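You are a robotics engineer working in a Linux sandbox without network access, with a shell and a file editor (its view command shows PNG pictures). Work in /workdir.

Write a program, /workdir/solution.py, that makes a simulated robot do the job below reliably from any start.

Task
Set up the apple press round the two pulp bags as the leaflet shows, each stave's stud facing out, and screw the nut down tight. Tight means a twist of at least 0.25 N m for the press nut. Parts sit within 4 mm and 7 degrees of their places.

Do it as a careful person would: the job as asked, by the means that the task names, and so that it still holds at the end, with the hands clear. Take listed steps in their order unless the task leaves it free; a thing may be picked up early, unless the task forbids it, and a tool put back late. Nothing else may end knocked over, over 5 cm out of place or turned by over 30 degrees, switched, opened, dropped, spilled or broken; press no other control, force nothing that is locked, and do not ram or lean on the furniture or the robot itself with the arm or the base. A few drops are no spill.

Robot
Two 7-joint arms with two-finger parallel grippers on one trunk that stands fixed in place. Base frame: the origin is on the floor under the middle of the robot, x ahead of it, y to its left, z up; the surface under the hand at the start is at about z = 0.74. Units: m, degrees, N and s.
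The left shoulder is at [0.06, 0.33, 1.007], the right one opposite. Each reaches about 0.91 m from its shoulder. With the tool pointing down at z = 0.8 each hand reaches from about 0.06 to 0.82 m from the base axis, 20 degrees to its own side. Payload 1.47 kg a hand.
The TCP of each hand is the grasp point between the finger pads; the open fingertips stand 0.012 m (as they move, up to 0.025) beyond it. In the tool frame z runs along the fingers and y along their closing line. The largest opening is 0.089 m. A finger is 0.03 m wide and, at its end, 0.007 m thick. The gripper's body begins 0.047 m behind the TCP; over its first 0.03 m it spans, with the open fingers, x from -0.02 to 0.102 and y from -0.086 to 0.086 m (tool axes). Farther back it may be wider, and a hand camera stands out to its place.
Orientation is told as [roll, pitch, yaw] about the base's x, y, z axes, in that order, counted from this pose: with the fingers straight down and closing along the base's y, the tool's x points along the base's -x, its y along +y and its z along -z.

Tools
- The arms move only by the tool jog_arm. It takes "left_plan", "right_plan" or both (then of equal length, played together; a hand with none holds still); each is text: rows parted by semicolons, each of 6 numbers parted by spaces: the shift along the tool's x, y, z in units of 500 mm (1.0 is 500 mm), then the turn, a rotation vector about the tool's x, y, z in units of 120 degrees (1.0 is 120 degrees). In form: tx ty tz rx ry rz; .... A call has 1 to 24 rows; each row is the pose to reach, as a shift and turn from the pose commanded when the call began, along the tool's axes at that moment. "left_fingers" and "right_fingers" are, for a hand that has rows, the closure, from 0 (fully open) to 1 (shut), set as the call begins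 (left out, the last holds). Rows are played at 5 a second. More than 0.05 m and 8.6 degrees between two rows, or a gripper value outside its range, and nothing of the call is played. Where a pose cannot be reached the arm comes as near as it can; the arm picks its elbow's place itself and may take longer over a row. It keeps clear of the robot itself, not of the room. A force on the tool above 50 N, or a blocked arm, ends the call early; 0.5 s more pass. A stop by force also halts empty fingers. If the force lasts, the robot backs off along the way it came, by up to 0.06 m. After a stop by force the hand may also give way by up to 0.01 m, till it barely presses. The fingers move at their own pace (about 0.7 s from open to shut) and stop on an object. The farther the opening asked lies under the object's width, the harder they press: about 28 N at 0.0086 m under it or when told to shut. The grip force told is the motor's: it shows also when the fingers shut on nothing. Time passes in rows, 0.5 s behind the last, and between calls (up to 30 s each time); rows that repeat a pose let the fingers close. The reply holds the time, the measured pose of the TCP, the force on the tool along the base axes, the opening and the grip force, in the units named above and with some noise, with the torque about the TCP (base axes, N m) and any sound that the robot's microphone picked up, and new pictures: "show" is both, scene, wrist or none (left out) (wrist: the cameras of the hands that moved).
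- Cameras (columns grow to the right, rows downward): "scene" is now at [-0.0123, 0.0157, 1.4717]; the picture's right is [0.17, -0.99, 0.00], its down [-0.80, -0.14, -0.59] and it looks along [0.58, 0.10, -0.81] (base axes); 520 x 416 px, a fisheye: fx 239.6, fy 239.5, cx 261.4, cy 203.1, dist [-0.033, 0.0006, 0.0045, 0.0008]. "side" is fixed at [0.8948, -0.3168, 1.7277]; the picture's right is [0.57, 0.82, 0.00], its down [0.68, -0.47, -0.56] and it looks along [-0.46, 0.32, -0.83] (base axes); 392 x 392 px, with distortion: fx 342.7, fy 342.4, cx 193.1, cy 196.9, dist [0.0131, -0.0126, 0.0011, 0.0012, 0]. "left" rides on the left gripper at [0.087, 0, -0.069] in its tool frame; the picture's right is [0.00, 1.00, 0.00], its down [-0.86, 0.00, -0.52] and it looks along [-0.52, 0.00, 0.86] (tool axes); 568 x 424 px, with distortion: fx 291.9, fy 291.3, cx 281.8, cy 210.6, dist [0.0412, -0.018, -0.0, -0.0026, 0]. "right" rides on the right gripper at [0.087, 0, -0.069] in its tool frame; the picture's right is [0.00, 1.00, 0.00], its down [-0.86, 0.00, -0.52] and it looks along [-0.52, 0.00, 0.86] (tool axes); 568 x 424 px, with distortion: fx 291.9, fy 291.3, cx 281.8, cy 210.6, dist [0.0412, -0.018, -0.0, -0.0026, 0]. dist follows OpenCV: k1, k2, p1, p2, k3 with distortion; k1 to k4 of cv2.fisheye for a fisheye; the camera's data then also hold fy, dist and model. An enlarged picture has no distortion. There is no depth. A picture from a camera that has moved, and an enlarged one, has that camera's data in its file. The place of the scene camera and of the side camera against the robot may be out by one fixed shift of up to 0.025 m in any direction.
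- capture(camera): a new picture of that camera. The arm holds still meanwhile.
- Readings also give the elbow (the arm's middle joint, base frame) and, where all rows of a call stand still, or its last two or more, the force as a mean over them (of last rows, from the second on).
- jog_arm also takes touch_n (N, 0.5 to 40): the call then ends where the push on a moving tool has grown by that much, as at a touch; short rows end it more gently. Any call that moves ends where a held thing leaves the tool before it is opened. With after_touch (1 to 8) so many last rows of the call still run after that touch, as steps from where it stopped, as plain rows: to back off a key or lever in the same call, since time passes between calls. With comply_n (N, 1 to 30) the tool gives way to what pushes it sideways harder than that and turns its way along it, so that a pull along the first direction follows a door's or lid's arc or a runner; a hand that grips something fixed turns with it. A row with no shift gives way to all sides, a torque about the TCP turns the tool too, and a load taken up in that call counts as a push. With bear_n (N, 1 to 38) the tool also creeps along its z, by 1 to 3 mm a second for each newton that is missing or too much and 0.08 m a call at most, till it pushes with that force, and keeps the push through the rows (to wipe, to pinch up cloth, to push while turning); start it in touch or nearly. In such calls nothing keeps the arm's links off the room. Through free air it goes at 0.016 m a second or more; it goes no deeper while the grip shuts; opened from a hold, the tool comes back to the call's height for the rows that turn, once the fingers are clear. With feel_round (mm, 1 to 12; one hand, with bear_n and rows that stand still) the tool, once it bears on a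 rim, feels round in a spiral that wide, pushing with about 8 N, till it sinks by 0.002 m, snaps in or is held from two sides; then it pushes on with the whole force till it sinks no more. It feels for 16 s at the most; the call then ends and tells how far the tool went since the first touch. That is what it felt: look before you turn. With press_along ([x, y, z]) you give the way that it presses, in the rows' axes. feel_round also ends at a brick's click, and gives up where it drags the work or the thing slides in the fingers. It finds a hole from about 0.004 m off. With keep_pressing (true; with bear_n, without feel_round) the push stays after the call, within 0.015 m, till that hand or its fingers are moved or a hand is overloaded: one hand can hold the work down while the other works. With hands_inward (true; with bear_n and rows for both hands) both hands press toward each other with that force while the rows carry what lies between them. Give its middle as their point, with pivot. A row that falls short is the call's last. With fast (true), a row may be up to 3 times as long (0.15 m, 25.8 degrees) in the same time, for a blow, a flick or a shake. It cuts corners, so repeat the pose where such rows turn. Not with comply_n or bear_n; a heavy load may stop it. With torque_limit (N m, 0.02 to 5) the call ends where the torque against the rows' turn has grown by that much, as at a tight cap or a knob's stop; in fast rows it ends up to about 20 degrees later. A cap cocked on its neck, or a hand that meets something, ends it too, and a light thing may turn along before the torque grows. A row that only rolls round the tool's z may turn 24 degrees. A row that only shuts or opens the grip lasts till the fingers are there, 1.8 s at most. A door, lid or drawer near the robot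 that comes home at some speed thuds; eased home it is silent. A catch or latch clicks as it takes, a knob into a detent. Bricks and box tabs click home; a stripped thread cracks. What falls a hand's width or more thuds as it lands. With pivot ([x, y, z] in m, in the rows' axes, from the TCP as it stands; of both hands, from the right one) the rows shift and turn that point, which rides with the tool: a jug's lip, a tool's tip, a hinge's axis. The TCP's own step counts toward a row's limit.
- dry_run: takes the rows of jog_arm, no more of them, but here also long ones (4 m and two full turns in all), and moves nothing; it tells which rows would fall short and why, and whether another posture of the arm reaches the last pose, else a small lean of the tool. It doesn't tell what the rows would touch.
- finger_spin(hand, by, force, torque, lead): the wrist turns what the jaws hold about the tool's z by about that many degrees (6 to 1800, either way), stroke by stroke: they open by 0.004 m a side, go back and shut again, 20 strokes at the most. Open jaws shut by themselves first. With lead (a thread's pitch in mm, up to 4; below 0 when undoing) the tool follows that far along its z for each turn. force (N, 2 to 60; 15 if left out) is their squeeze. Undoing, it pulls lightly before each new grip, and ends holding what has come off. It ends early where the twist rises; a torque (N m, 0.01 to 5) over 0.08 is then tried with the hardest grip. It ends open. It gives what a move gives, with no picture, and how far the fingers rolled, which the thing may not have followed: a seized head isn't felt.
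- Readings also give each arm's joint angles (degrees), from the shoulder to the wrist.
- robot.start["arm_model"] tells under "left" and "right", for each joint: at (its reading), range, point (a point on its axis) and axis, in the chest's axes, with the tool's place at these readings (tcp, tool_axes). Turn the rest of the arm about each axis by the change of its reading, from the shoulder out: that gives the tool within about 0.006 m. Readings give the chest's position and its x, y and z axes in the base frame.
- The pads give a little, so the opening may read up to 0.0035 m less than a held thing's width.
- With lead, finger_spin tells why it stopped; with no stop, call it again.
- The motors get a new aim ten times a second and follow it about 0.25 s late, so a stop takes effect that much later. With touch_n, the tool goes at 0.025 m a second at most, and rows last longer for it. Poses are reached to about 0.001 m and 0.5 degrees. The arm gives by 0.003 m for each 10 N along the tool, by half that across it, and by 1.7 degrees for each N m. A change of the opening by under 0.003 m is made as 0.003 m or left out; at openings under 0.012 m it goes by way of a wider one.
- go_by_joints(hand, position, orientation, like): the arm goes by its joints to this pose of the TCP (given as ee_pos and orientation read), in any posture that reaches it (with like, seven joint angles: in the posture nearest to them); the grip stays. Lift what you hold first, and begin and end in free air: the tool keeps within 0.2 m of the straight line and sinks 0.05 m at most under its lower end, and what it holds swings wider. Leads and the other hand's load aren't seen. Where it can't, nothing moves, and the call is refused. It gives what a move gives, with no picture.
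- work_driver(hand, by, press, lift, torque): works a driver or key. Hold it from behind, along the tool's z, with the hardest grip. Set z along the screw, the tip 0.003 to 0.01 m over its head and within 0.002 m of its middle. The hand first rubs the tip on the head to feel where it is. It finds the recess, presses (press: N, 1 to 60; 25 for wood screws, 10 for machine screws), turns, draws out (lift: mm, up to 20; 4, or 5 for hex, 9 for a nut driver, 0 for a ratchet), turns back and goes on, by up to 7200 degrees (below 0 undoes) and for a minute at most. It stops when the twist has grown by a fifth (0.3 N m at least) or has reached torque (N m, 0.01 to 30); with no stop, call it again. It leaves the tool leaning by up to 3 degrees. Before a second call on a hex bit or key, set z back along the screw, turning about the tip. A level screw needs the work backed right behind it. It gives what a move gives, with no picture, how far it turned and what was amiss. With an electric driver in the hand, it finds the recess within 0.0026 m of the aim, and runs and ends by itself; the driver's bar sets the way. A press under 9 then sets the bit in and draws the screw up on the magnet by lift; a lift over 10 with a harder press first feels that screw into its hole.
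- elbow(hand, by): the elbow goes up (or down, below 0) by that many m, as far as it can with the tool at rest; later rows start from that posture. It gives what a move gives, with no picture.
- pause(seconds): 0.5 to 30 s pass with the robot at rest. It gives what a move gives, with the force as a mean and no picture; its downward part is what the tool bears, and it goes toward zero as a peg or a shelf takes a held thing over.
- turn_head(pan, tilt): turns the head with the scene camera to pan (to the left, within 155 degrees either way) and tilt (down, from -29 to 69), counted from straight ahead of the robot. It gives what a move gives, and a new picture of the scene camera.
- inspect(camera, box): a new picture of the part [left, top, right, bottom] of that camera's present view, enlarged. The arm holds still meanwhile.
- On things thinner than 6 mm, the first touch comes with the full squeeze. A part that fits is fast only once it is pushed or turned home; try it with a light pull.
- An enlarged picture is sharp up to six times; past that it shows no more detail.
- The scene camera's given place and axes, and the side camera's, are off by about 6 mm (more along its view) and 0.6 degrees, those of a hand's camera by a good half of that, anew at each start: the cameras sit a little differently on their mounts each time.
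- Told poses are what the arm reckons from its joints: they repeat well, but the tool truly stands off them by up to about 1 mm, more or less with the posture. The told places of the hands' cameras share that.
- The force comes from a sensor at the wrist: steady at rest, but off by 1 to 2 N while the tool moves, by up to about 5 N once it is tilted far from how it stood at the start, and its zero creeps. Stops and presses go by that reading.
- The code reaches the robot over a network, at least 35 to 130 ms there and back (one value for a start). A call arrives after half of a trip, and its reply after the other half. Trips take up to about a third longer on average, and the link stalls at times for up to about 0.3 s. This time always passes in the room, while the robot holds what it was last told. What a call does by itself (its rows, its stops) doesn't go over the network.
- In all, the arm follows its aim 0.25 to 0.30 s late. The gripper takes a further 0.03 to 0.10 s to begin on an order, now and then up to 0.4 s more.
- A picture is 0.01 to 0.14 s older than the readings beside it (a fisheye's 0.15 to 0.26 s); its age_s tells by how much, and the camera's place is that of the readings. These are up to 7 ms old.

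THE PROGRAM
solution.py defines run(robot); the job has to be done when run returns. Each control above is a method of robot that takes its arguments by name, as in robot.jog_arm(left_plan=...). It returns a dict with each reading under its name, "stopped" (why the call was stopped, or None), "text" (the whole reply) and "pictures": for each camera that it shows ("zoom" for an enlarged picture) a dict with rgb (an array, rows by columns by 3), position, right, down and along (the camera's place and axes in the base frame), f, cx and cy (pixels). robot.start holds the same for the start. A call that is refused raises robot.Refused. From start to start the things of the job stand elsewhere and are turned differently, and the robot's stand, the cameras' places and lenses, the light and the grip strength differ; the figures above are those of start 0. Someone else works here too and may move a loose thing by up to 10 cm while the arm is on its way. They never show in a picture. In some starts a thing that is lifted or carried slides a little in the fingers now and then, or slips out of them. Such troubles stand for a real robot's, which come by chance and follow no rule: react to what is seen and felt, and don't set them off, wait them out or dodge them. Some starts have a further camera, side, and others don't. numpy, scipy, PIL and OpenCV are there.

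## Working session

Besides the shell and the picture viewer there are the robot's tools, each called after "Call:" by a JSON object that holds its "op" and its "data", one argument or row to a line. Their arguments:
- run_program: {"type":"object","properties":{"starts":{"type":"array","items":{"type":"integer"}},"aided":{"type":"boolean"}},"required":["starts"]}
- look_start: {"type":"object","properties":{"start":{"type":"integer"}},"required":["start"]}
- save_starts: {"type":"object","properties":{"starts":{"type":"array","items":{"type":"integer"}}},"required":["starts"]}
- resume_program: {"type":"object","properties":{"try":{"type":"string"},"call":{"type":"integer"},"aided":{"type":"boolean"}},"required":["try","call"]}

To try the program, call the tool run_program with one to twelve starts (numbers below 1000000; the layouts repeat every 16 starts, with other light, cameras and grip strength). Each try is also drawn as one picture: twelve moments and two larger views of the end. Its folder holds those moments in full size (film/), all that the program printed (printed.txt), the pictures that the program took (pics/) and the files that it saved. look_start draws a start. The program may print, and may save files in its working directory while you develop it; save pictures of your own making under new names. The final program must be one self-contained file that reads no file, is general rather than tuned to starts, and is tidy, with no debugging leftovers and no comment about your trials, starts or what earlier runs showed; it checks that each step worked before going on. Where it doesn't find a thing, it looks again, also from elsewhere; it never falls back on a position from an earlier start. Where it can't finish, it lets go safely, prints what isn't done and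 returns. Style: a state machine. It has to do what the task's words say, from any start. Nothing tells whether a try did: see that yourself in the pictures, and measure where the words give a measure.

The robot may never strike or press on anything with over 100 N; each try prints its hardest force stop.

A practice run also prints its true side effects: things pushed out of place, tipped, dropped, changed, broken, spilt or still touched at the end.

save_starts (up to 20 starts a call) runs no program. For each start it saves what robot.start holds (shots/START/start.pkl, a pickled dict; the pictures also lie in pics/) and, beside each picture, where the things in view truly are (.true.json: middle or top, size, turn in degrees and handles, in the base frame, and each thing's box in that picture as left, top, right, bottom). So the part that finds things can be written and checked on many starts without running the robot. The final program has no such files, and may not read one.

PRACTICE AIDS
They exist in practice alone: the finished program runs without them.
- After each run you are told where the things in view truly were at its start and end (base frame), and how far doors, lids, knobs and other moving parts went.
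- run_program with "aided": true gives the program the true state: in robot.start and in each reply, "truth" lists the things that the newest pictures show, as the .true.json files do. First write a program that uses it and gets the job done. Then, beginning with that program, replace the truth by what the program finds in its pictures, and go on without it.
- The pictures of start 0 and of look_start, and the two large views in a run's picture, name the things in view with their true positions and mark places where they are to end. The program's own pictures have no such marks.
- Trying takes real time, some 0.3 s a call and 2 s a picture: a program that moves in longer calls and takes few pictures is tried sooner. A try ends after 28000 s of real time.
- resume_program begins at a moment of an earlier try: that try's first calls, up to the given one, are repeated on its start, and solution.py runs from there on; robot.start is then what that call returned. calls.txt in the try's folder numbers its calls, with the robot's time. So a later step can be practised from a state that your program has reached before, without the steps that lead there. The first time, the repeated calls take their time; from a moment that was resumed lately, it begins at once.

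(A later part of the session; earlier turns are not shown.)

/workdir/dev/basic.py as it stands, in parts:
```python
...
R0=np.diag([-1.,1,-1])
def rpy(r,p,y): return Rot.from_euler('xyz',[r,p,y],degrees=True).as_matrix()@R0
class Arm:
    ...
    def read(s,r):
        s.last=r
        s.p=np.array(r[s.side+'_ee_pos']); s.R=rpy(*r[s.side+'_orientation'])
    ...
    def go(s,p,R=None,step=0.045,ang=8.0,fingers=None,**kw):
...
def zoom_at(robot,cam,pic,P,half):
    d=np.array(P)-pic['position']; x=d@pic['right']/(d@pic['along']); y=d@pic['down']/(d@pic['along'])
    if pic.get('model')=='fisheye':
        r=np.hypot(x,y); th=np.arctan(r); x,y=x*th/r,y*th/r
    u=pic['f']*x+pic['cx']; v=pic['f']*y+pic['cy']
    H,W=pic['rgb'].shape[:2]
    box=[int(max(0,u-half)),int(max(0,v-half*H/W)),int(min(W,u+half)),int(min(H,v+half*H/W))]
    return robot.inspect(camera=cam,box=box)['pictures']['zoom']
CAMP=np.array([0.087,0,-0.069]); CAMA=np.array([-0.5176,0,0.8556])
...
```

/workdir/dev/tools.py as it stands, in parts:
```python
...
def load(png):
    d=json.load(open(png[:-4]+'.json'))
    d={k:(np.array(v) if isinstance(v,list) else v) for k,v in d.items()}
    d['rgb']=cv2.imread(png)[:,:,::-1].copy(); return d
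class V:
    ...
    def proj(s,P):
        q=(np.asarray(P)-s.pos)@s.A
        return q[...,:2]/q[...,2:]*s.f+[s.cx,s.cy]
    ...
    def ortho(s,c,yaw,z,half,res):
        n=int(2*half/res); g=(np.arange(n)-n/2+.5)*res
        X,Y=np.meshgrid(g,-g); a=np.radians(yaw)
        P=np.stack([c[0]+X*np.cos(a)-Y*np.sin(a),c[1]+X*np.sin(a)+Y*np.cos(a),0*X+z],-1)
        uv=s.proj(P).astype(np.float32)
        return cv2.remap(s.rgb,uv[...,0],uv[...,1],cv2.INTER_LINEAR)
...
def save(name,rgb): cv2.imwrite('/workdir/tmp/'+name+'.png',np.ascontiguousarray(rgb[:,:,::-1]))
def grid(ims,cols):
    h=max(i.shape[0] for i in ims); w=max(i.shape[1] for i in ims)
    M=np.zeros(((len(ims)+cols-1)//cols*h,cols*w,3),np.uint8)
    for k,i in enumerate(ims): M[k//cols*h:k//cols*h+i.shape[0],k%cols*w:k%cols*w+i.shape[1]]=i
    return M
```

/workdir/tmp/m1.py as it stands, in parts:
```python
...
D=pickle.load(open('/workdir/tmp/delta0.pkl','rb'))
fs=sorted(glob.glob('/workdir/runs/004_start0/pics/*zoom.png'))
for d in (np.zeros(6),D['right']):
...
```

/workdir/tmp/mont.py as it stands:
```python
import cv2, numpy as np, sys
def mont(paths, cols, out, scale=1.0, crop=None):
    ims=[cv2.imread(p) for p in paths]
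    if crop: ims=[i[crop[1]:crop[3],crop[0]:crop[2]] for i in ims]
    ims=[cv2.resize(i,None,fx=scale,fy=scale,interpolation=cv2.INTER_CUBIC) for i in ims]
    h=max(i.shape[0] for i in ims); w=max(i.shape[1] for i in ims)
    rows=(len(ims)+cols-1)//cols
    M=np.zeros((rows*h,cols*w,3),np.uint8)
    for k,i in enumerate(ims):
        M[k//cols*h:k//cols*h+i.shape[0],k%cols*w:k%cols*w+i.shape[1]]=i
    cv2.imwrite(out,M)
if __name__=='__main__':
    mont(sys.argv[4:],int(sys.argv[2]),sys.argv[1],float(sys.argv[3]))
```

```bash
cd /workdir; cat > dev/kin0.py <<'E'
def rot(axis, deg):
    return Rot.from_rotvec(np.radians(deg) * np.asarray(axis, float)).as_matrix()
class Kin:
    def __init__(s, start, side):
        m = start['arm_model'][side]
        chest, axes = np.array(start['chest position']), np.array(start['chest axes']).T
        s.at = np.radians(m['at']); s.lo, s.hi = np.radians(m['range']).T
        s.points = np.array(m['point']) @ axes.T + chest
        s.axes = np.array(m['axis']) @ axes.T
        s.axes /= np.linalg.norm(s.axes, axis=1, keepdims=True)
        s.tcp = np.array(start[side + '_ee_pos']); s.tool = rpy(*start[side + '_orientation'])
        s.K = np.array([np.cross(np.eye(3), a) for a in s.axes]); s.K2 = s.K @ s.K
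        s.mirror = 1 if side == 'right' else -1
    def fk(s, q):
        d = q - s.at
        E = np.eye(3) + np.sin(d)[..., None, None] * s.K + (1 - np.cos(d))[..., None, None] * s.K2
        R = np.broadcast_to(np.eye(3), (len(q), 3, 3)); p = np.broadcast_to(s.points[0], (len(q), 3))
        P, A = [], []
        ends = np.vstack([s.points, s.tcp])
        for j in range(7):
            P.append(p); A.append(R @ s.axes[j]); R = R @ E[:, j]
            p = p + R @ (ends[j + 1] - ends[j])
        return p, R @ s.tool, np.stack(P, 1), np.stack(A, 1)
    def solve(s, p, R, q, steps=40, pull=0.15):
        q = q.copy()
        for it in range(steps):
            tp, tR, P, A = s.fk(q)
            e = np.hstack([p - tp, 0.3 * Rot.from_matrix(R @ tR.transpose(0, 2, 1)).as_rotvec()])
            J = np.concatenate([np.cross(A, tp[:, None] - P), 0.3 * A], 2).transpose(0, 2, 1)
            Ji = J.transpose(0, 2, 1) @ np.linalg.inv(J @ J.transpose(0, 2, 1) + (1e-3 if it < steps - 8 else 1e-5) * np.eye(6))
            dq = (Ji @ e[..., None])[..., 0]
            if it < steps - 6:
                g = -pull * s.grad(q)
                dq += g - (Ji @ (J @ g[..., None]))[..., 0]
            dq /= np.maximum(1, abs(dq).max(1, keepdims=True) / 0.4)
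            q = np.clip(q + dq, s.lo + 0.05, s.hi - 0.05)
        return q, np.linalg.norm(e, axis=1)
    W = np.array([0.1, 0.1, 1, 0, 0.3, 0, 0.05])
    def cost(s, q):
        near = np.maximum(0, 0.45 - np.minimum(q - s.lo, s.hi - q))
        return (s.W * q ** 2).sum(-1) + 20 * (near ** 2).sum(-1)
    def grad(s, q):
        return 2 * s.W * q + 10 * (np.maximum(0, 0.45 - (s.hi - q)) - np.maximum(0, 0.45 - (q - s.lo)))
    def ik(s, p, R):
        az = s.mirror * np.arctan2(*(p - 0.2 * R[:, 2] - s.points[0])[1::-1])
        q0 = np.array([[az, 0, 0, 1.7, j5, 1.4, j7] for j5 in (-1.2, 0, 1.2) for j7 in (-2.2, 0, 2.2)])
        q, e = s.solve(np.asarray(p), R, q0)
        c = s.cost(q) + 1e3 * (e > 5e-4)
        k = c.argmin()
        return q[k], c[k]
def to_rpy(R): return Rot.from_matrix(R@R0).as_euler('xyz',degrees=True)
def goj(arm,p,R):
    if not hasattr(arm,'kin'): arm.kin=Kin(arm.robot.start,arm.side)
    q,c=arm.kin.ik(np.array(p),R)
    t=arm.last['t']; q0=np.array(arm.last[arm.side+'_joint angles'])
    try:
        r=arm.robot.go_by_joints(hand=arm.side,position=[float(x) for x in p],orientation=[float(x) for x in to_rpy(R)],like=[float(x) for x in np.degrees(q)])
    except arm.robot.Refused as e:
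        print('REFUSED',e,np.degrees(q).round(),c); return None
    arm.read(r)
    qq=np.array(r[arm.side+'_joint angles'])
    print(arm.side,'goj',np.round(p,3),'c %.1f'%c,qq.round(),'dq',abs(qq-np.degrees(q)).max().round(1),'move',abs(qq-q0).max().round(),'dt',round(r['t']-t,1),'err',np.round((arm.p-p)*1000,1),r['stopped'])
    return r
def cam_pose(cam,target,yaw,up=8):
    """tool pose with the camera at cam looking at target; the tool's yaw about the view is nearest to yaw"""
    a=np.array(target,float)-cam; a/=np.linalg.norm(a)
    y=rot([0,0,1],yaw)@[0,1,0]; y=y-a*(a@y); y/=np.linalg.norm(y)
    R=np.array([np.cross(y,a),y,a]).T@rot([0,1,0],31.2-up)
    return np.array(cam)-R@CAMP,R
E
cat dev/basic.py dev/kin0.py > solution.py; cat >> solution.py <<'E'
import time
def run(robot):
    R=Arm(robot,'right'); L=Arm(robot,'left')
    t0=time.time()
    for arm,sg in ((R,-1),(L,1)):
        goj(arm,*cam_pose([0.33,sg*0.36,1.18],[0.42,sg*0.36,0.74],180))
    for arm,sg in ((R,-1),(L,1)):
        for cam,tg in (([0.33,0.36,1.18],[0.42,0.36,0.74]),([0.62,0.45,1.18],[0.50,0.38,0.74]),([0.60,0.16,1.18],[0.50,0.18,0.74]),([0.33,0.10,1.18],[0.42,0.15,0.74])):
            goj(arm,*cam_pose(np.array(cam)*[1,sg,1],np.array(tg)*[1,sg,1],180))
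            t1=time.time(); robot.capture(camera=arm.side); print('pic',time.time()-t1)
        goj(arm,*cam_pose([0.33,sg*0.36,1.18],[0.42,sg*0.36,0.74],180))
    print(time.time()-t0)
    goj(L,[0.36,0.02,1.08],rot([1,0,0],-20)@rpy(0,0,90))
    for op in (0,0.55,0.8,1.0):
        L.go(L.p,fingers=op); r=robot.pause(seconds=1); print(op,r['left_opening'])
        if op==0: goj(R,*cam_pose([0.36,-0.32,1.25],[0.36,0.04,1.15],90,up=15))
        pic=robot.capture(camera='right')['pictures']['right']
        zoom_at(robot,'right',pic,L.p-0.05*L.R[:,2],110)
    print(L.p,L.R)
    for yaw in (180,270):
        goj(L,[0.36,0.02,1.08],rot([1,0,0],-20)@rpy(0,0,yaw))
        pic=robot.capture(camera='right')['pictures']['right']
        zoom_at(robot,'right',pic,L.p-0.08*L.R[:,2],150)
        print(L.p,L.R)
    print(time.time()-t0)
E
```

```text
(no output)
```

Call:
{"op": "run_program", "data": {
  "starts": [0]
}}

```text
start 0: the program ran to its end; ended at 53 s after 44 calls; force stops 0; side effects: none; picture: runs/005_start0/film.png
truly, at the start (base frame, m): pulp bag middle [0.353, 0.3, 0.784], turned 92.0 degrees; half plate middle [0.303, 0.46, 0.761], turned -116.0 degrees; pulp bag middle [0.356, 0.218, 0.784], turned -88.0 degrees; half plate middle [0.607, -0.177, 0.761], turned 3.0 degrees; stave middle [0.501, 0.514, 0.746], turned 130.0 degrees; stave middle [0.471, 0.278, 0.746], turned -21.0 degrees; stave middle [0.389, 0.399, 0.746], turned 171.0 degrees; stave middle [0.332, 0.376, 0.75], turned -13.0 degrees; stave middle [0.629, 0.168, 0.746], turned 159.0 degrees; stave middle [0.597, -0.288, 0.746], turned 174.0 degrees; stave middle [0.437, -0.445, 0.746], turned 49.0 degrees; stave middle [0.382, -0.443, 0.746], turned 45.0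 degrees; stave middle [0.442, -0.191, 0.759], turned 76.0 degrees; stave middle [0.426, -0.374, 0.748], turned 80.0 degrees; press hoop middle [0.397, -0.186, 0.748], turned 85.0 degrees; bridge block middle [0.269, 0.107, 0.752], turned -85.0 degrees
truly, at the end (base frame, m): pulp bag middle [0.353, 0.3, 0.784], turned 92.0 degrees; half plate middle [0.303, 0.46, 0.761], turned -116.0 degrees; pulp bag middle [0.356, 0.218, 0.784], turned -88.0 degrees; half plate middle [0.607, -0.177, 0.761], turned 3.0 degrees; stave middle [0.501, 0.514, 0.746], turned 130.0 degrees; stave middle [0.471, 0.278, 0.746], turned -21.0 degrees; stave middle [0.389, 0.399, 0.746], turned 171.0 degrees; stave middle [0.332, 0.376, 0.75], turned -13.0 degrees; stave middle [0.629, 0.168, 0.746], turned 159.0 degrees; stave middle [0.597, -0.288, 0.746], turned 174.0 degrees; stave middle [0.437, -0.445, 0.746], turned 49.0 degrees; stave middle [0.382, -0.443, 0.746], turned 45.0 degrees; stave middle [0.442, -0.191, 0.759], turned 76.0 degrees; stave middle [0.426, -0.374, 0.748], turned 80.0 degrees; press hoop middle [0.397, -0.186, 0.748], turned 85.0 degrees; bridge block middle [0.269, 0.107, 0.752], turned -85.0 degrees
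8.  67. -14.] dq 0.8 move 142.0 dt 7.0 err [ 0.4 -0.4  0.1] None
right goj [ 0.298 -0.36   1.074] c 0.5 [-14. -83.  -0. 162.   8.  67. -15.] dq 0.7 move 0.0 dt 4.5 err [ 0.3 -0.1  0.2] None
pic 0.9213624000549316
right goj [ 0.544 -0.435  1.101] c 0.0 [-14.  -1.  -3.  98.  10.  78. -16.] dq 1.5 move 81.0 dt 2.6 err [ 0.2 -0.1  0.7] None
pic 0.9636201858520508
right goj [ 0.527 -0.164  1.097] c 0.0 [ 18.  -4.   4. 103.  -6.  72.  23.] dq 2.0 move 38.0 dt 2.6 err [-0.1 -0.8 -0.5] None
pic 1.5922796726226807
right goj [ 0.298 -0.111  1.074] c 0.3 [ 44. -46.  15. 145. -23.  66.  62.] dq 1.2 move 42.0 dt 2.7 err [ 0.5 -0.6  0.1] None
pic 1.014261245727539
right goj [ 0.298 -0.36   1.074] c 0.5 [-14. -82.  -1. 162.   8.  67. -15.] dq 0.7 move 77.0 dt 2.5 err [ 0.9 -0.3  0.6] None
left goj [0.298 0.36  1.074] c 0.5 [-14. -83.  -0. 162.   8.  67. -15.] dq 0.6 move 0.0 dt 12.2 err [ 0.5 -0.1 -0.1] None
pic 1.083766222000122
left goj [0.544 0.435 1.101] c 0.0 [-14.  -1.  -3.  98.  10.  78. -16.] dq 1.2 move 81.0 dt 2.6 err [0.2 0.4 0.2] None
pic 1.1719131469726562
left goj [0.527 0.164 1.097] c 0.0 [ 20.  -4.   3. 103.  -6.  73.  23.] dq 0.4 move 39.0 dt 2.0 err [ 0.1 -0.1 -0.3] None
pic 1.9154715538024902
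left goj [0.298 0.111 1.074] c 0.3 [ 44. -46.  15. 145. -23.  66.  62.] dq 1.1 move 43.0 dt 2.0 err [-0.4  0.4 -0.4] None
pic 1.1887497901916504
left goj [0.298 0.36  1.074] c 0.5 [-13. -83.  -0. 162.   8.  67. -14.] dq 0.7 move 77.0 dt 2.5 err [0.  0.  0.2] None
35.48435831069946
left goj [0.36 0.02 1.08] c 0.1 [ 36. -20.   2. 123.  18.  65. -58.] dq 0.7 move 63.0 dt 2.9 err [ 0.9  1.  -0.1] None
0 0.0889
right goj [ 0.36  -0.216  1.288] c 0.4 [ -9. -27.  -8. 108.  56. 109.  88.] dq 1.0 move 103.0 dt 19.2 err [ 0.5 -0.1 -0. ] None
0.55 0.0406
0.8 0.0172
1.0 0.0
[0.3598 0.0198 1.0797] [[ 0.00164111 -0.99999592  0.0023394 ]
 [-0.94028669 -0.0023394  -0.34037547]
 [ 0.34037955 -0.00164111 -0.94028669]]
left goj [0.36 0.02 1.08] c 0.1 [ 35. -20.   3. 123.  18.  65.  32.] dq 0.2 move 90.0 dt 4.6 err [ 0.6 -0.1 -0.1] None
[0.3606 0.0199 1.0799] [[ 9.99998477e-01 -5.94074084e-04  1.64111154e-03]
 [ 1.22514845e-16 -9.40288127e-01 -3.40379550e-01]
 [ 1.74532837e-03  3.40379032e-01 -9.40286695e-01]]
left goj [0.36 0.02 1.08] c 0.3 [ 31. -20.   6. 123.  20.  66. 120.] dq 3.0 move 89.0 dt 2.9 err [-0.1 -0.2  0.2] None
[0.3599 0.0198 1.0802] [[ 0.00327805  0.999992    0.00229104]
 [ 0.93908853 -0.00229104 -0.34366769]
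 [-0.34365969  0.00327805 -0.93908853]]
75.21435236930847
```

```bash
cd /workdir; cat runs/005_start0/printed.txt | head -20; python3 tmp/mont.py tmp/a.png 3 1.0 $(ls runs/005_start0/pics/00[1-8]*png);  python3 tmp/mont.py tmp/b.png 3 1.0 $(ls runs/005_start0/pics/*zoom.png)
```

```text
right goj [ 0.298 -0.36   1.074] c 0.5 [-14. -83.  -0. 162.   8.  67. -15.] dq 0.7 move 129.0 dt 3.4 err [ 0.2 -0.3 -0. ] None
left goj [0.298 0.36  1.074] c 0.5 [-14. -83.  -0. 162.   8.  67. -14.] dq 0.8 move 142.0 dt 7.0 err [ 0.4 -0.4  0.1] None
right goj [ 0.298 -0.36   1.074] c 0.5 [-14. -83.  -0. 162.   8.  67. -15.] dq 0.7 move 0.0 dt 4.5 err [ 0.3 -0.1  0.2] None
pic 0.9213624000549316
right goj [ 0.544 -0.435  1.101] c 0.0 [-14.  -1.  -3.  98.  10.  78. -16.] dq 1.5 move 81.0 dt 2.6 err [ 0.2 -0.1  0.7] None
pic 0.9636201858520508
right goj [ 0.527 -0.164  1.097] c 0.0 [ 18.  -4.   4. 103.  -6.  72.  23.] dq 2.0 move 38.0 dt 2.6 err [-0.1 -0.8 -0.5] None
pic 1.5922796726226807
right goj [ 0.298 -0.111  1.074] c 0.3 [ 44. -46.  15. 145. -23.  66.  62.] dq 1.2 move 42.0 dt 2.7 err [ 0.5 -0.6  0.1] None
pic 1.014261245727539
right goj [ 0.298 -0.36   1.074] c 0.5 [-14. -82.  -1. 162.   8.  67. -15.] dq 0.7 move 77.0 dt 2.5 err [ 0.9 -0.3  0.6] None
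left goj [0.298 0.36  1.074] c 0.5 [-14. -83.  -0. 162.   8.  67. -15.] dq 0.6 move 0.0 dt 12.2 err [ 0.5 -0.1 -0.1] None
pic 1.083766222000122
left goj [0.544 0.435 1.101] c 0.0 [-14.  -1.  -3.  98.  10.  78. -16.] dq 1.2 move 81.0 dt 2.6 err [0.2 0.4 0.2] None
pic 1.1719131469726562
left goj [0.527 0.164 1.097] c 0.0 [ 20.  -4.   3. 103.  -6.  73.  23.] dq 0.4 move 39.0 dt 2.0 err [ 0.1 -0.1 -0.3] None
pic 1.9154715538024902
left goj [0.298 0.111 1.074] c 0.3 [ 44. -46.  15. 145. -23.  66.  62.] dq 1.1 move 43.0 dt 2.0 err [-0.4  0.4 -0.4] None
pic 1.1887497901916504
left goj [0.298 0.36  1.074] c 0.5 [-13. -83.  -0. 162.   8.  67. -14.] dq 0.7 move 77.0 dt 2.5 err [0.  0.  0.2] None
```

View /workdir/tmp/a.png

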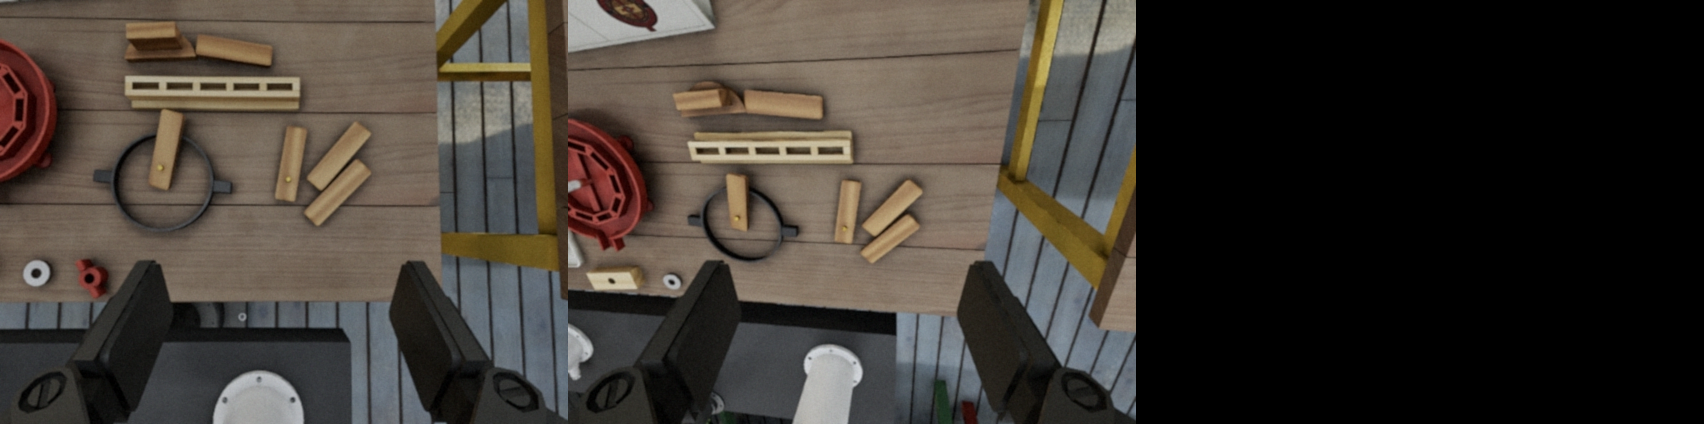

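View /workdir/tmp/b.png

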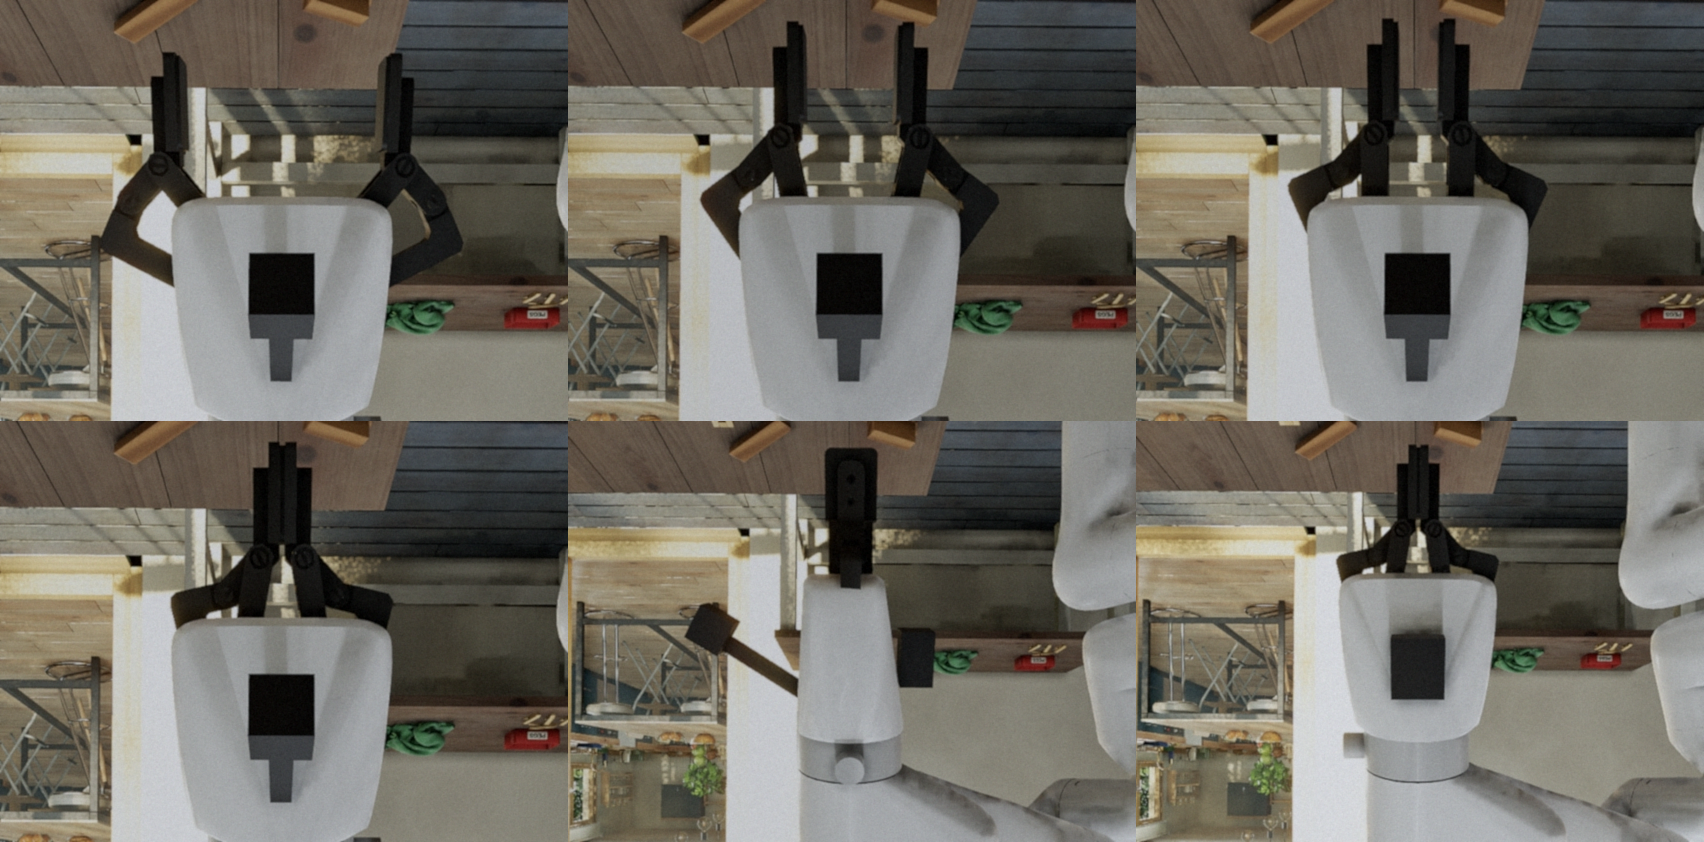

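```bash
cd /workdir; cat > tmp/m2.py <<'E'
import sys; sys.path.insert(0,'/workdir/dev')
from tools import *
from basic import rpy
D=pickle.load(open('/workdir/tmp/delta0.pkl','rb'))
fs=sorted(glob.glob('/workdir/runs/005_start0/pics/*zoom.png'))
vs=[V(load(f),D['right']) for f in fs]
p=np.array([0.36,0.02,1.08]);Rx=Rot.from_euler('x',-20,degrees=True).as_matrix()
ims=[]
for k,(yaw,ax) in {0:(90,1),1:(90,1),2:(90,1),4:(180,0)}.items():
    R=Rx@rpy(0,0,yaw); s=3.6
    u,w=np.meshgrid(np.arange(-110*s,110*s)/s/1000,np.arange(-190*s if k in(2,4) else -110*s,30*s)/s/1000)
    uv=vs[k].proj(p+u[...,None]*R[:,ax]+w[...,None]*R[:,2]).astype(np.float32)
    im=cv2.remap(vs[k].rgb,uv[...,0],uv[...,1],cv2.INTER_LINEAR); im=(255*(im/255.)**0.55).astype(np.uint8)
    for g in range(-190,111,10):
        c=(255,0,0) if g%50==0 else (0,200,255)
        x=int((g+110)*s); y=int((g-w.min()*1000)*s)
        if 0<=x<im.shape[1]: im[::3,x]=c
        if 0<=y<im.shape[0]: im[y,::3]=c
    ims.append(im)
save('a',np.vstack([np.hstack(ims[:2]),np.hstack(ims[2:])]))
E
python3 tmp/m2.py
```

```text
(no output)
```

View /workdir/tmp/a.png

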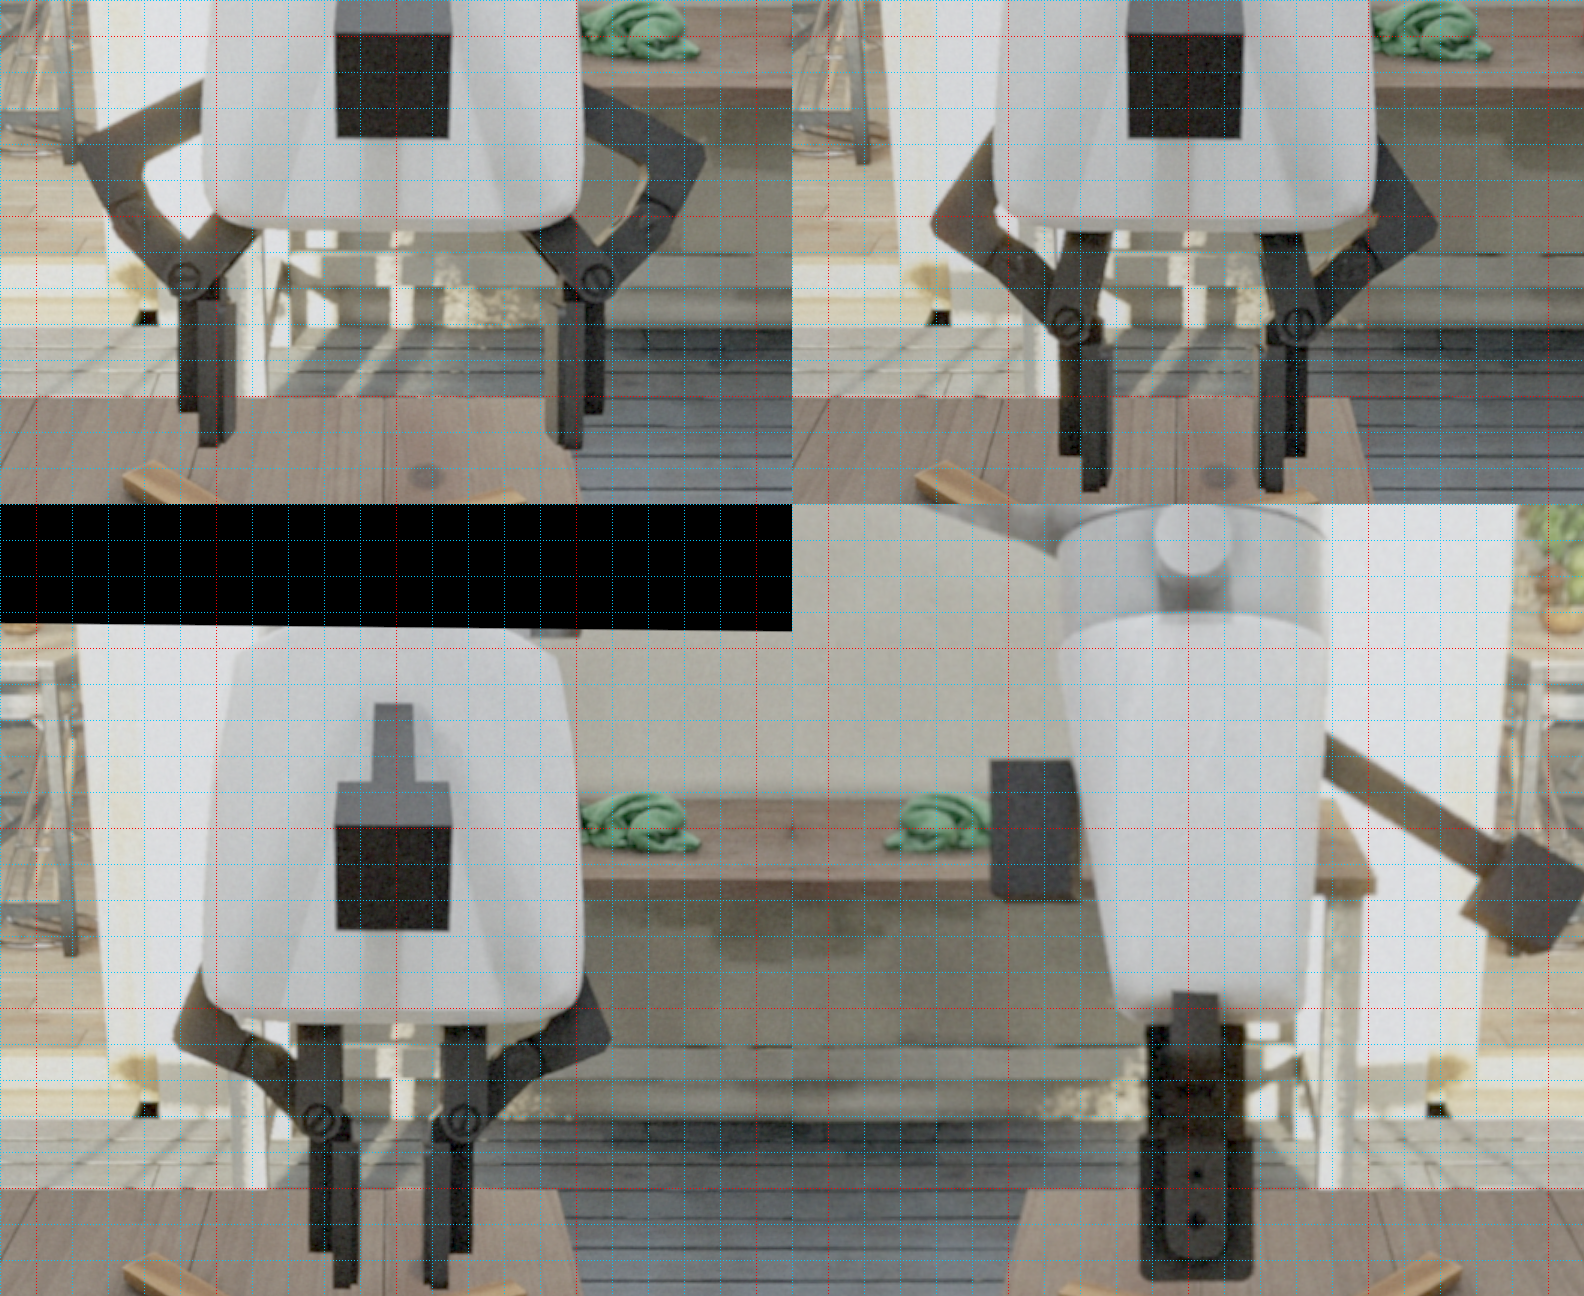

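```bash
cd /workdir; mkdir -p src; cat > src/a_geometry.py <<'E'
"""Sets up the apple press: bags, ten staves, hoop, half plates, bridge, washer and nut.

Parts are found by colour in the hand cameras' pictures and measured by fitting the edges of their
models. Lying staves are passed from hand to hand to stand them up. Lengths are in metres, angles
in degrees unless named otherwise, and poses are 4 x 4 matrices in the base frame.
"""
import itertools

import cv2
import numpy as np
from scipy import ndimage
from scipy.spatial import ConvexHull
from scipy.spatial.transform import Rotation

MM = 0.001
X, Y, Z = np.eye(3)
TABLE = 0.74


# ---------------------------------------------------------------- poses

def turn(axis, degrees):
    """Pose that turns about an axis through the origin."""
    return pose(Rotation.from_rotvec(np.radians(degrees) * np.asarray(axis, float)).as_matrix())


def pose(axes=np.eye(3), origin=(0, 0, 0)):
    T = np.eye(4)
    T[:3, :3], T[:3, 3] = axes, origin
    return T


def shift(*by):
    return pose(origin=np.ravel(by))


def frame(origin, y, z):
    """Pose with the given z axis and a y axis as near to y as can be."""
    z = unit(z)
    x = unit(np.cross(y, z))
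    return pose(np.column_stack([x, np.cross(z, x), z]), origin)


def twist(x):
    """Pose from a shift and a rotation vector in radians."""
    return pose(Rotation.from_rotvec(x[3:]).as_matrix(), x[:3])


def untwist(T):
    return np.concatenate([T[:3, 3], Rotation.from_matrix(T[:3, :3]).as_rotvec()])


def inverse(T):
    return pose(T[:3, :3].T, -T[:3, :3].T @ T[:3, 3])


def place(T, points):
    return np.asarray(points) @ T[:3, :3].T + T[:3, 3]


def unit(v):
    v = np.asarray(v, float)
    return v / np.maximum(np.linalg.norm(v, axis=-1, keepdims=True), 1e-12)


def apart(A, B):
    """Distance and angle between two poses."""
    x = untwist(inverse(A) @ B)
    return np.linalg.norm(x[:3]), np.degrees(np.linalg.norm(x[3:]))


def heading(T):
    return np.degrees(np.arctan2(T[1, 0], T[0, 0]))


def on_table(x, y, yaw, height=0.0):
    return shift(x, y, TABLE + height) @ turn(Z, yaw)


# ---------------------------------------------------------------- shapes (given in millimetres)

def rectangle(x0, x1, y0, y1):
    return np.array([(x0, y0), (x1, y0), (x1, y1), (x0, y1)], float)


def circle(radius, corners=32, first=0.0):
    a = np.radians(first + np.arange(corners) * 360 / corners)
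    return radius * np.column_stack([np.cos(a), np.sin(a)])


def level(outline, z):
    return np.column_stack([outline, np.full(len(outline), z)])


def prism(outline, z0, z1):
    return np.vstack([level(outline, z0), level(outline, z1)])


def box(x0, x1, y0, y1, z0, z1):
    return prism(rectangle(x0, x1, y0, y1), z0, z1)


def ring(inner, outer, z0, z1, pieces):
    """A ring as convex pieces."""
    a, b = circle(inner, pieces), circle(outer, pieces)
    return [prism(np.array([a[k - 1], b[k - 1], b[k], a[k]]), z0, z1) for k in range(pieces)]


def spaced(a, b, step):
    """Points evenly spread inside a line."""
    n = max(1, round(np.linalg.norm(b - a) / step))
    return a + (np.arange(n)[:, None] + 0.5) / n * (b - a)


def hull_edges(corners):
    """The edges of a convex solid: both ends, and the normals of the two faces that meet."""
    hull = ConvexHull(corners)
    for i, (triangle, beside) in enumerate(zip(hull.simplices, hull.neighbors)):
        for k, j in enumerate(beside):
            n, m = hull.equations[i, :3], hull.equations[j, :3]
            if i < j and n @ m < 0.9999:
                yield corners[triangle[k - 1]], corners[triangle[k - 2]], n, m


def rim_edges(outline, z, hole=False):
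    """The edges round a level top face, or round a hole in it."""
    corners = level(outline, z)
    for a, b in zip(corners, np.roll(corners, -1, 0)):
        yield a, b, Z, unit(np.cross(b - a, Z)) * (-1 if hole else 1)


class Solids:
    """A union of convex solids, held as their faces' planes."""

    def __init__(self, pieces):
        self.pieces = [np.asarray(p) * MM for p in pieces]
        self.corners = np.vstack(self.pieces)
        self.middle = (self.corners.min(0) + self.corners.max(0)) / 2
        self.radius = np.linalg.norm(self.corners - self.middle, axis=1).max()
        planes = [np.unique(ConvexHull(p).equations.round(6) + 0.0, axis=0) for p in self.pieces]
        self.planes = np.vstack(planes)
        self.first = np.cumsum([0] + [len(p) for p in planes[:-1]])

    def distance(self, points):
        """How far points lie outside, at the least; below zero inside."""
        d = points @ self.planes[:, :3].T + self.planes[:, 3]
        return np.maximum.reduceat(d, self.first, axis=-1).min(-1)

    def hides(self, eye, points, shrink=0.4 * MM):
        """Which points the solids hide from the eye."""
        at_eye = self.planes[:, :3] @ eye + self.planes[:, 3] + shrink
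        rate = (points - eye) @ self.planes[:, :3].T
        t = -at_eye / np.where(abs(rate) < 1e-12, 1e-12, rate)
        enter = np.maximum.reduceat(np.where(rate <= -1e-12, t, 0), self.first, axis=1)
        leave = np.minimum.reduceat(np.where(rate > -1e-12, t, 1), self.first, axis=1)
        return (np.maximum(enter, 0) < np.minimum(leave, 1)).any(1)

    def skin(self, step):
        """Points on the solids' edges and corners."""
        lines = [spaced(a, b, step) for p in self.pieces for a, b, _, _ in hull_edges(p)]
        return np.vstack([self.corners] + lines)


class Shape(Solids):
    """A part's solids, with points along the edges that a picture can show."""

    def __init__(self, pieces, edges, step=4.0):
        super().__init__(pieces)
        rows = [(p * MM, unit(b - a), n, m) for a, b, n, m in edges for p in spaced(a, b, step)]
        self.points, self.tangents, self.normals, self.others = map(np.array, zip(*rows))
        self.sharp = (self.normals * self.others).sum(1) < 0.5
E
cat > tmp/meas.py <<'E'
import sys; sys.path.insert(0,'/workdir/dev'); sys.path.insert(0,'/workdir/src')
from tools import *
from a_geometry import *
from scipy.optimize import least_squares
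D=pickle.load(open('/workdir/tmp/delta0.pkl','rb'))
fs=sorted(glob.glob('/workdir/runs/004_start0/pics/*zoom.png'))
def views(ids,d=None):
    vs=[V(load(fs[i]),(D['right'] if i<26 else D['left']) if d is None else d) for i in ids]
    for v in vs: v.g=cv2.GaussianBlur(np.sqrt(v.rgb.astype(np.float32)+5),(0,0),0.7)
    return vs
def samples(edges,n):
    E=list(edges); t=(np.arange(n)+.5)/n*.8+.1
    P=np.array([a+(b-a)*s for a,b,_,_ in E for s in t])*MM
    return P,np.repeat([unit(b-a) for a,b,_,_ in E],n,0),np.repeat([e[2] for e in E],n,0),np.repeat([e[3] for e in E],n,0)
def pfit(model,x0,vs,ranges=(8,5,3,2),name='a',n=3,slack=0.0004,show=True,minstr=0.15):
    """model(dict)->(T,edges,pieces)"""
    keys=list(x0); x=np.array([x0[k] for k in keys]+[0]*(3*len(vs)),float); K=len(keys)
    def proj(x):
        T,edges,pieces=model(dict(zip(keys,x)))
        P,Tn,N1,N2=samples(edges,n); W=place(T,P)
        return T,P,Tn,N1,N2,pieces,[v.proj(W+x[K+3*i:K+3*i+3]*MM) for i,v in enumerate(vs)]
    for rg in ranges:
        T,P,Tn,N1,N2,pieces,uvs=proj(x); S=Solids(pieces) if pieces else None; M=[]
        for v,uv in zip(vs,uvs):
            eye=place(inverse(T),v.pos); f1=((eye-P)*N1).sum(1)>0; f2=((eye-P)*N2).sum(1)>0
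            ok=(f1^f2)|(f1&f2&((N1*N2).sum(1)<0.9))
            if S: ok&=~S.hides(eye,P)
            t=unit(v.proj(place(T,P+Tn*1e-4))-v.proj(place(T,P))); nn=np.c_[-t[:,1],t[:,0]]
            ok&=(uv>rg+3).all(1)&(uv<np.array(v.rgb.shape[1::-1])-rg-3).all(1)
            o=np.arange(-rg-1.5,rg+1.6,0.5); prof=0
            for s in (-2,-1,0,1,2):
                g=(uv[:,None]+o[:,None]*nn[:,None]+s*t[:,None]).astype(np.float32)
                prof=prof+cv2.remap(v.g,g[...,0],g[...,1],cv2.INTER_CUBIC)/5
            st=np.linalg.norm(prof[:,2:]-prof[:,:-2],axis=2); oo=o[1:-1]
            pk=(st[:,1:-1]>=st[:,:-2])&(st[:,1:-1]>st[:,2:])
            sc=pk*st[:,1:-1]*np.exp(-(oo[1:-1]/rg)**2); k=sc.argmax(1)+1; i=np.arange(len(k))
            a,b,c=st[i,k-1],st[i,k],st[i,k+1]; off=oo[k]+0.25*(a-c)/np.minimum(a-2*b+c,-1e-6)
            ok&=sc.max(1)>minstr
            M.append((ok,nn,uv+off[:,None]*nn))
        def res(x):
            uvs=proj(x)[-1]
            return np.concatenate([((uv-m[2])*m[1]).sum(1)[m[0]] for uv,m in zip(uvs,M)]+[np.tile(x[K:]*MM/slack*0.1,50)])
        x=least_squares(res,x,loss='cauchy',f_scale=rg/5,diff_step=None,max_nfev=8).x
    r=res(x)[:-50*3*len(vs)]
    print({k:round(float(a),2) for k,a in zip(keys,x)},'med',np.median(abs(r)).round(2),len(r),'view shift',abs(x[K:]).max().round(2))
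    if show:
        ims=[]
        for v,uv,m in zip(vs,proj(x)[-1],M):
            im=v.rgb.copy()
            for p,ok in zip(uv,m[0]):
                if ok: cv2.circle(im,(int(p[0]*16),int(p[1]*16)),14,(0,255,255),-1,cv2.LINE_AA,4)
            ims.append(im)
        save(name,grid(ims,3))
    return dict(zip(keys,x))
E
cat > tmp/m3.py <<'E'
from meas import *
vs=views(range(5))
ims=[vs[0].ortho([0.4856,0.0502],0,0.792,0.12,0.0003)]
im=ims[0]
for g in range(-120,121,10):
    k=int((g+120)/0.3); c=(255,255,0) if g%50==0 else (0,200,255)
    if k<800: im[::4,k]=c; im[k,::4]=c
save('a',im)
E
cd tmp; python3 m3.py
```

```text
(no output)
```

View /workdir/tmp/a.png

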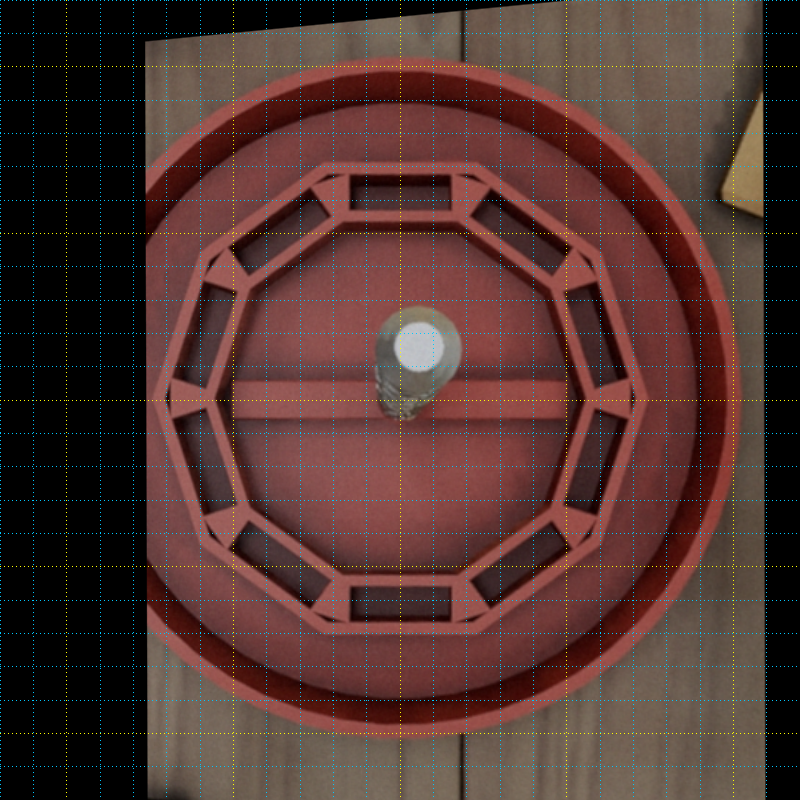

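```bash
cd /workdir/tmp; cat > m3.py <<'E'
from meas import *
d=D['right'].copy(); d[:3]+=np.array([0,0.5176,-0.8556])*0.0019
D['right']=d
def TT(p,z=0): return on_table(p['x']*MM,p['y']*MM,p.get('yaw',0),z)
def rot2(o,a): return o@turn(Z,a)[:2,:2].T
def press(p):
    E=[]
    for k in range(10): E+=rim_edges(rot2(rectangle(p['r0'],p['r1'],-p['w'],p['w']),18+36*k),p['h'],True)
    c=np.cos(np.radians(18))
    E+=rim_edges(circle(p['ro']/c,10),p['h']); E+=rim_edges(circle(p['ri']/c,10),p['h'],True)
    E+=rim_edges(circle(p['R1'],48),p['H']); E+=rim_edges(circle(p['R0'],48),p['H'],True)
    E+=rim_edges(rectangle(-p['rl'],p['rl'],-p['rw'],p['rw']),p['rh'])
    E+=rim_edges(circle(p['tip'],8),p['top'])
    return TT(p),E,[prism(circle(7,8),40,200)]
p=pfit(press,dict(x=485.6,y=50.2,yaw=0,r0=56.3,r1=67,w=15.3,h=53,ro=70.5,ri=53.3,R1=102,R0=98,H=52,rl=50,rw=6,rh=45,tip=3.6,top=209.5),views(range(5)),n=3)
def washer(p):
    return TT(p),list(rim_edges(circle(p['R']),p['h']))+list(rim_edges(circle(p['r']),p['h'],True)),None
pfit(washer,dict(x=264.4,y=-9.8,R=17.5,r=7.5,h=10),views(range(8,11)),ranges=(12,8,4,3),name='b',n=1)
def nut(p):
    E=list(rim_edges(circle(p['R']),p['h']))+list(rim_edges(circle(p['r']),p['h'],True))
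    W=[]
    for s in (0,180): 
        o=rot2(rectangle(p['w0'],p['w1'],-p['t'],p['t']),s); W.append(prism(o,5,p['H']-1)); E+=rim_edges(o,p['H'])
    return TT(p),E,W
pfit(nut,dict(x=258.3,y=-91,yaw=28.6,R=14.5,r=7,h=21,w0=13,w1=28,t=5,H=25),views(range(5,8)),ranges=(12,8,4,3),name='c',n=2)
def bridge(p):
    B=box(-p['l'],p['l'],-p['w'],p['w'],0,p['h'])
    return TT(p),list(rim_edges(rectangle(-p['l'],p['l'],-p['w'],p['w']),p['h']))+list(rim_edges(circle(p['r'],12),p['h'],True)),None
pfit(bridge,dict(x=270,y=108.3,yaw=-85,l=50,w=20,r=7.5,h=24),views(range(11,14)),name='d',n=6)
def hoop(p):
    E=list(rim_edges(circle(p['R'],48),p['h']))+list(rim_edges(circle(p['r'],48),p['h'],True))
    for s in (0,180): E+=list(rim_edges(rot2(rectangle(74,p['l'],-p['t'],p['t']),s),p['H']))[:3]
    return TT(p),E,None
pfit(hoop,dict(x=398,y=-185,yaw=85,R=74,r=70,h=16,l=100,t=9,H=16),views(range(14,17)),name='e',n=3,ranges=(5,3,2,2))
def stave(p):
    c=np.vstack([box(-p['l']+p['c'],p['l']-p['c'],-p['w'],p['w'],0,p['h']),box(-p['l'],p['l'],-p['w']+p['d'],p['w']-p['d'],p['d'],p['h']-p['d'])])
    l,w,h,cc,d=[p[k] for k in 'lwhcd']
    E=list(rim_edges(rectangle(-l+cc,l-cc,-w,w),h))+list(rim_edges(rectangle(-l,l,-w+d,w-d),h-d))[1::2]+list(rim_edges(circle(p['sr'],8)+[p['s'],0],p['sh']))
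    return TT(p),E,None
pfit(stave,dict(x=427,y=-373,yaw=170,l=56,w=15,h=10,c=3,d=2,sr=3.3,s=26,sh=16),views(range(17,20)),name='f',n=8)
def plate(p):
    a=np.arccos(p['f']/p['R']); t=np.linspace(-a,a,15); o=np.c_[p['R']*np.cos(t),p['R']*np.sin(t)]-[32,0]
    h=rectangle(p['a']-32,p['b']-32,-p['l'],p['l'])
    return TT(p),list(rim_edges(o,p['h']))+list(rim_edges(h,p['H'])),[prism(h,10,p['H']-.5)]
pfit(plate,dict(x=608,y=-176,yaw=3,R=54,f=9,h=12,a=17,b=39,l=34,H=42),views(range(20,23)),name='g',n=6,ranges=(16,12,8,5,3,2))
import cv2
ims=[cv2.imread(f'{k}.png') for k in 'acfg']
cv2.imwrite('a.png',np.vstack([ims[0][:421]]+ims[1:]))
E
python3 m3.py
```

```text
{'x': 486.11, 'y': 50.97, 'yaw': 0.01, 'r0': 56.75, 'r1': 67.43, 'w': 15.29, 'h': 51.91, 'ro': 71.3, 'ri': 53.28, 'R1': 102.4, 'R0': 98.05, 'H': 53.86, 'rl': 51.82, 'rw': 5.9, 'rh': 43.91, 'tip': 4.11, 'top': 207.89} med 0.15 2114 view shift 0.37
{'x': 264.61, 'y': -9.73, 'R': 17.64, 'r': 7.63, 'h': 9.38} med 0.09 184 view shift 0.49
{'x': 258.61, 'y': -91.1, 'yaw': 28.82, 'R': 14.61, 'r': 7.41, 'h': 20.43, 'w0': 13.07, 'w1': 28.88, 't': 4.94, 'H': 24.08} med 0.15 388 view shift 0.45
{'x': 270.29, 'y': 108.18, 'yaw': -84.59, 'l': 50.1, 'w': 20.08, 'r': 7.97, 'h': 23.95} med 0.2 288 view shift 0.44
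{'x': 398.05, 'y': -185.29, 'yaw': 85.3, 'R': 73.49, 'r': 69.85, 'h': 15.7, 'l': 99.28, 't': 8.74, 'H': 15.2} med 0.15 846 view shift 0.28
{'x': 427.7, 'y': -373.33, 'yaw': 170.42, 'l': 56.16, 'w': 15.13, 'h': 10.16, 'c': 3.0, 'd': 1.51, 'sr': 3.26, 's': 26.05, 'sh': 16.29} med 0.13 303 view shift 0.26
{'x': 609.02, 'y': -175.41, 'yaw': 3.24, 'R': 53.97, 'f': 8.65, 'h': 11.05, 'a': 19.26, 'b': 41.29, 'l': 34.06, 'H': 40.51} med 0.1 259 view shift 0.24
```

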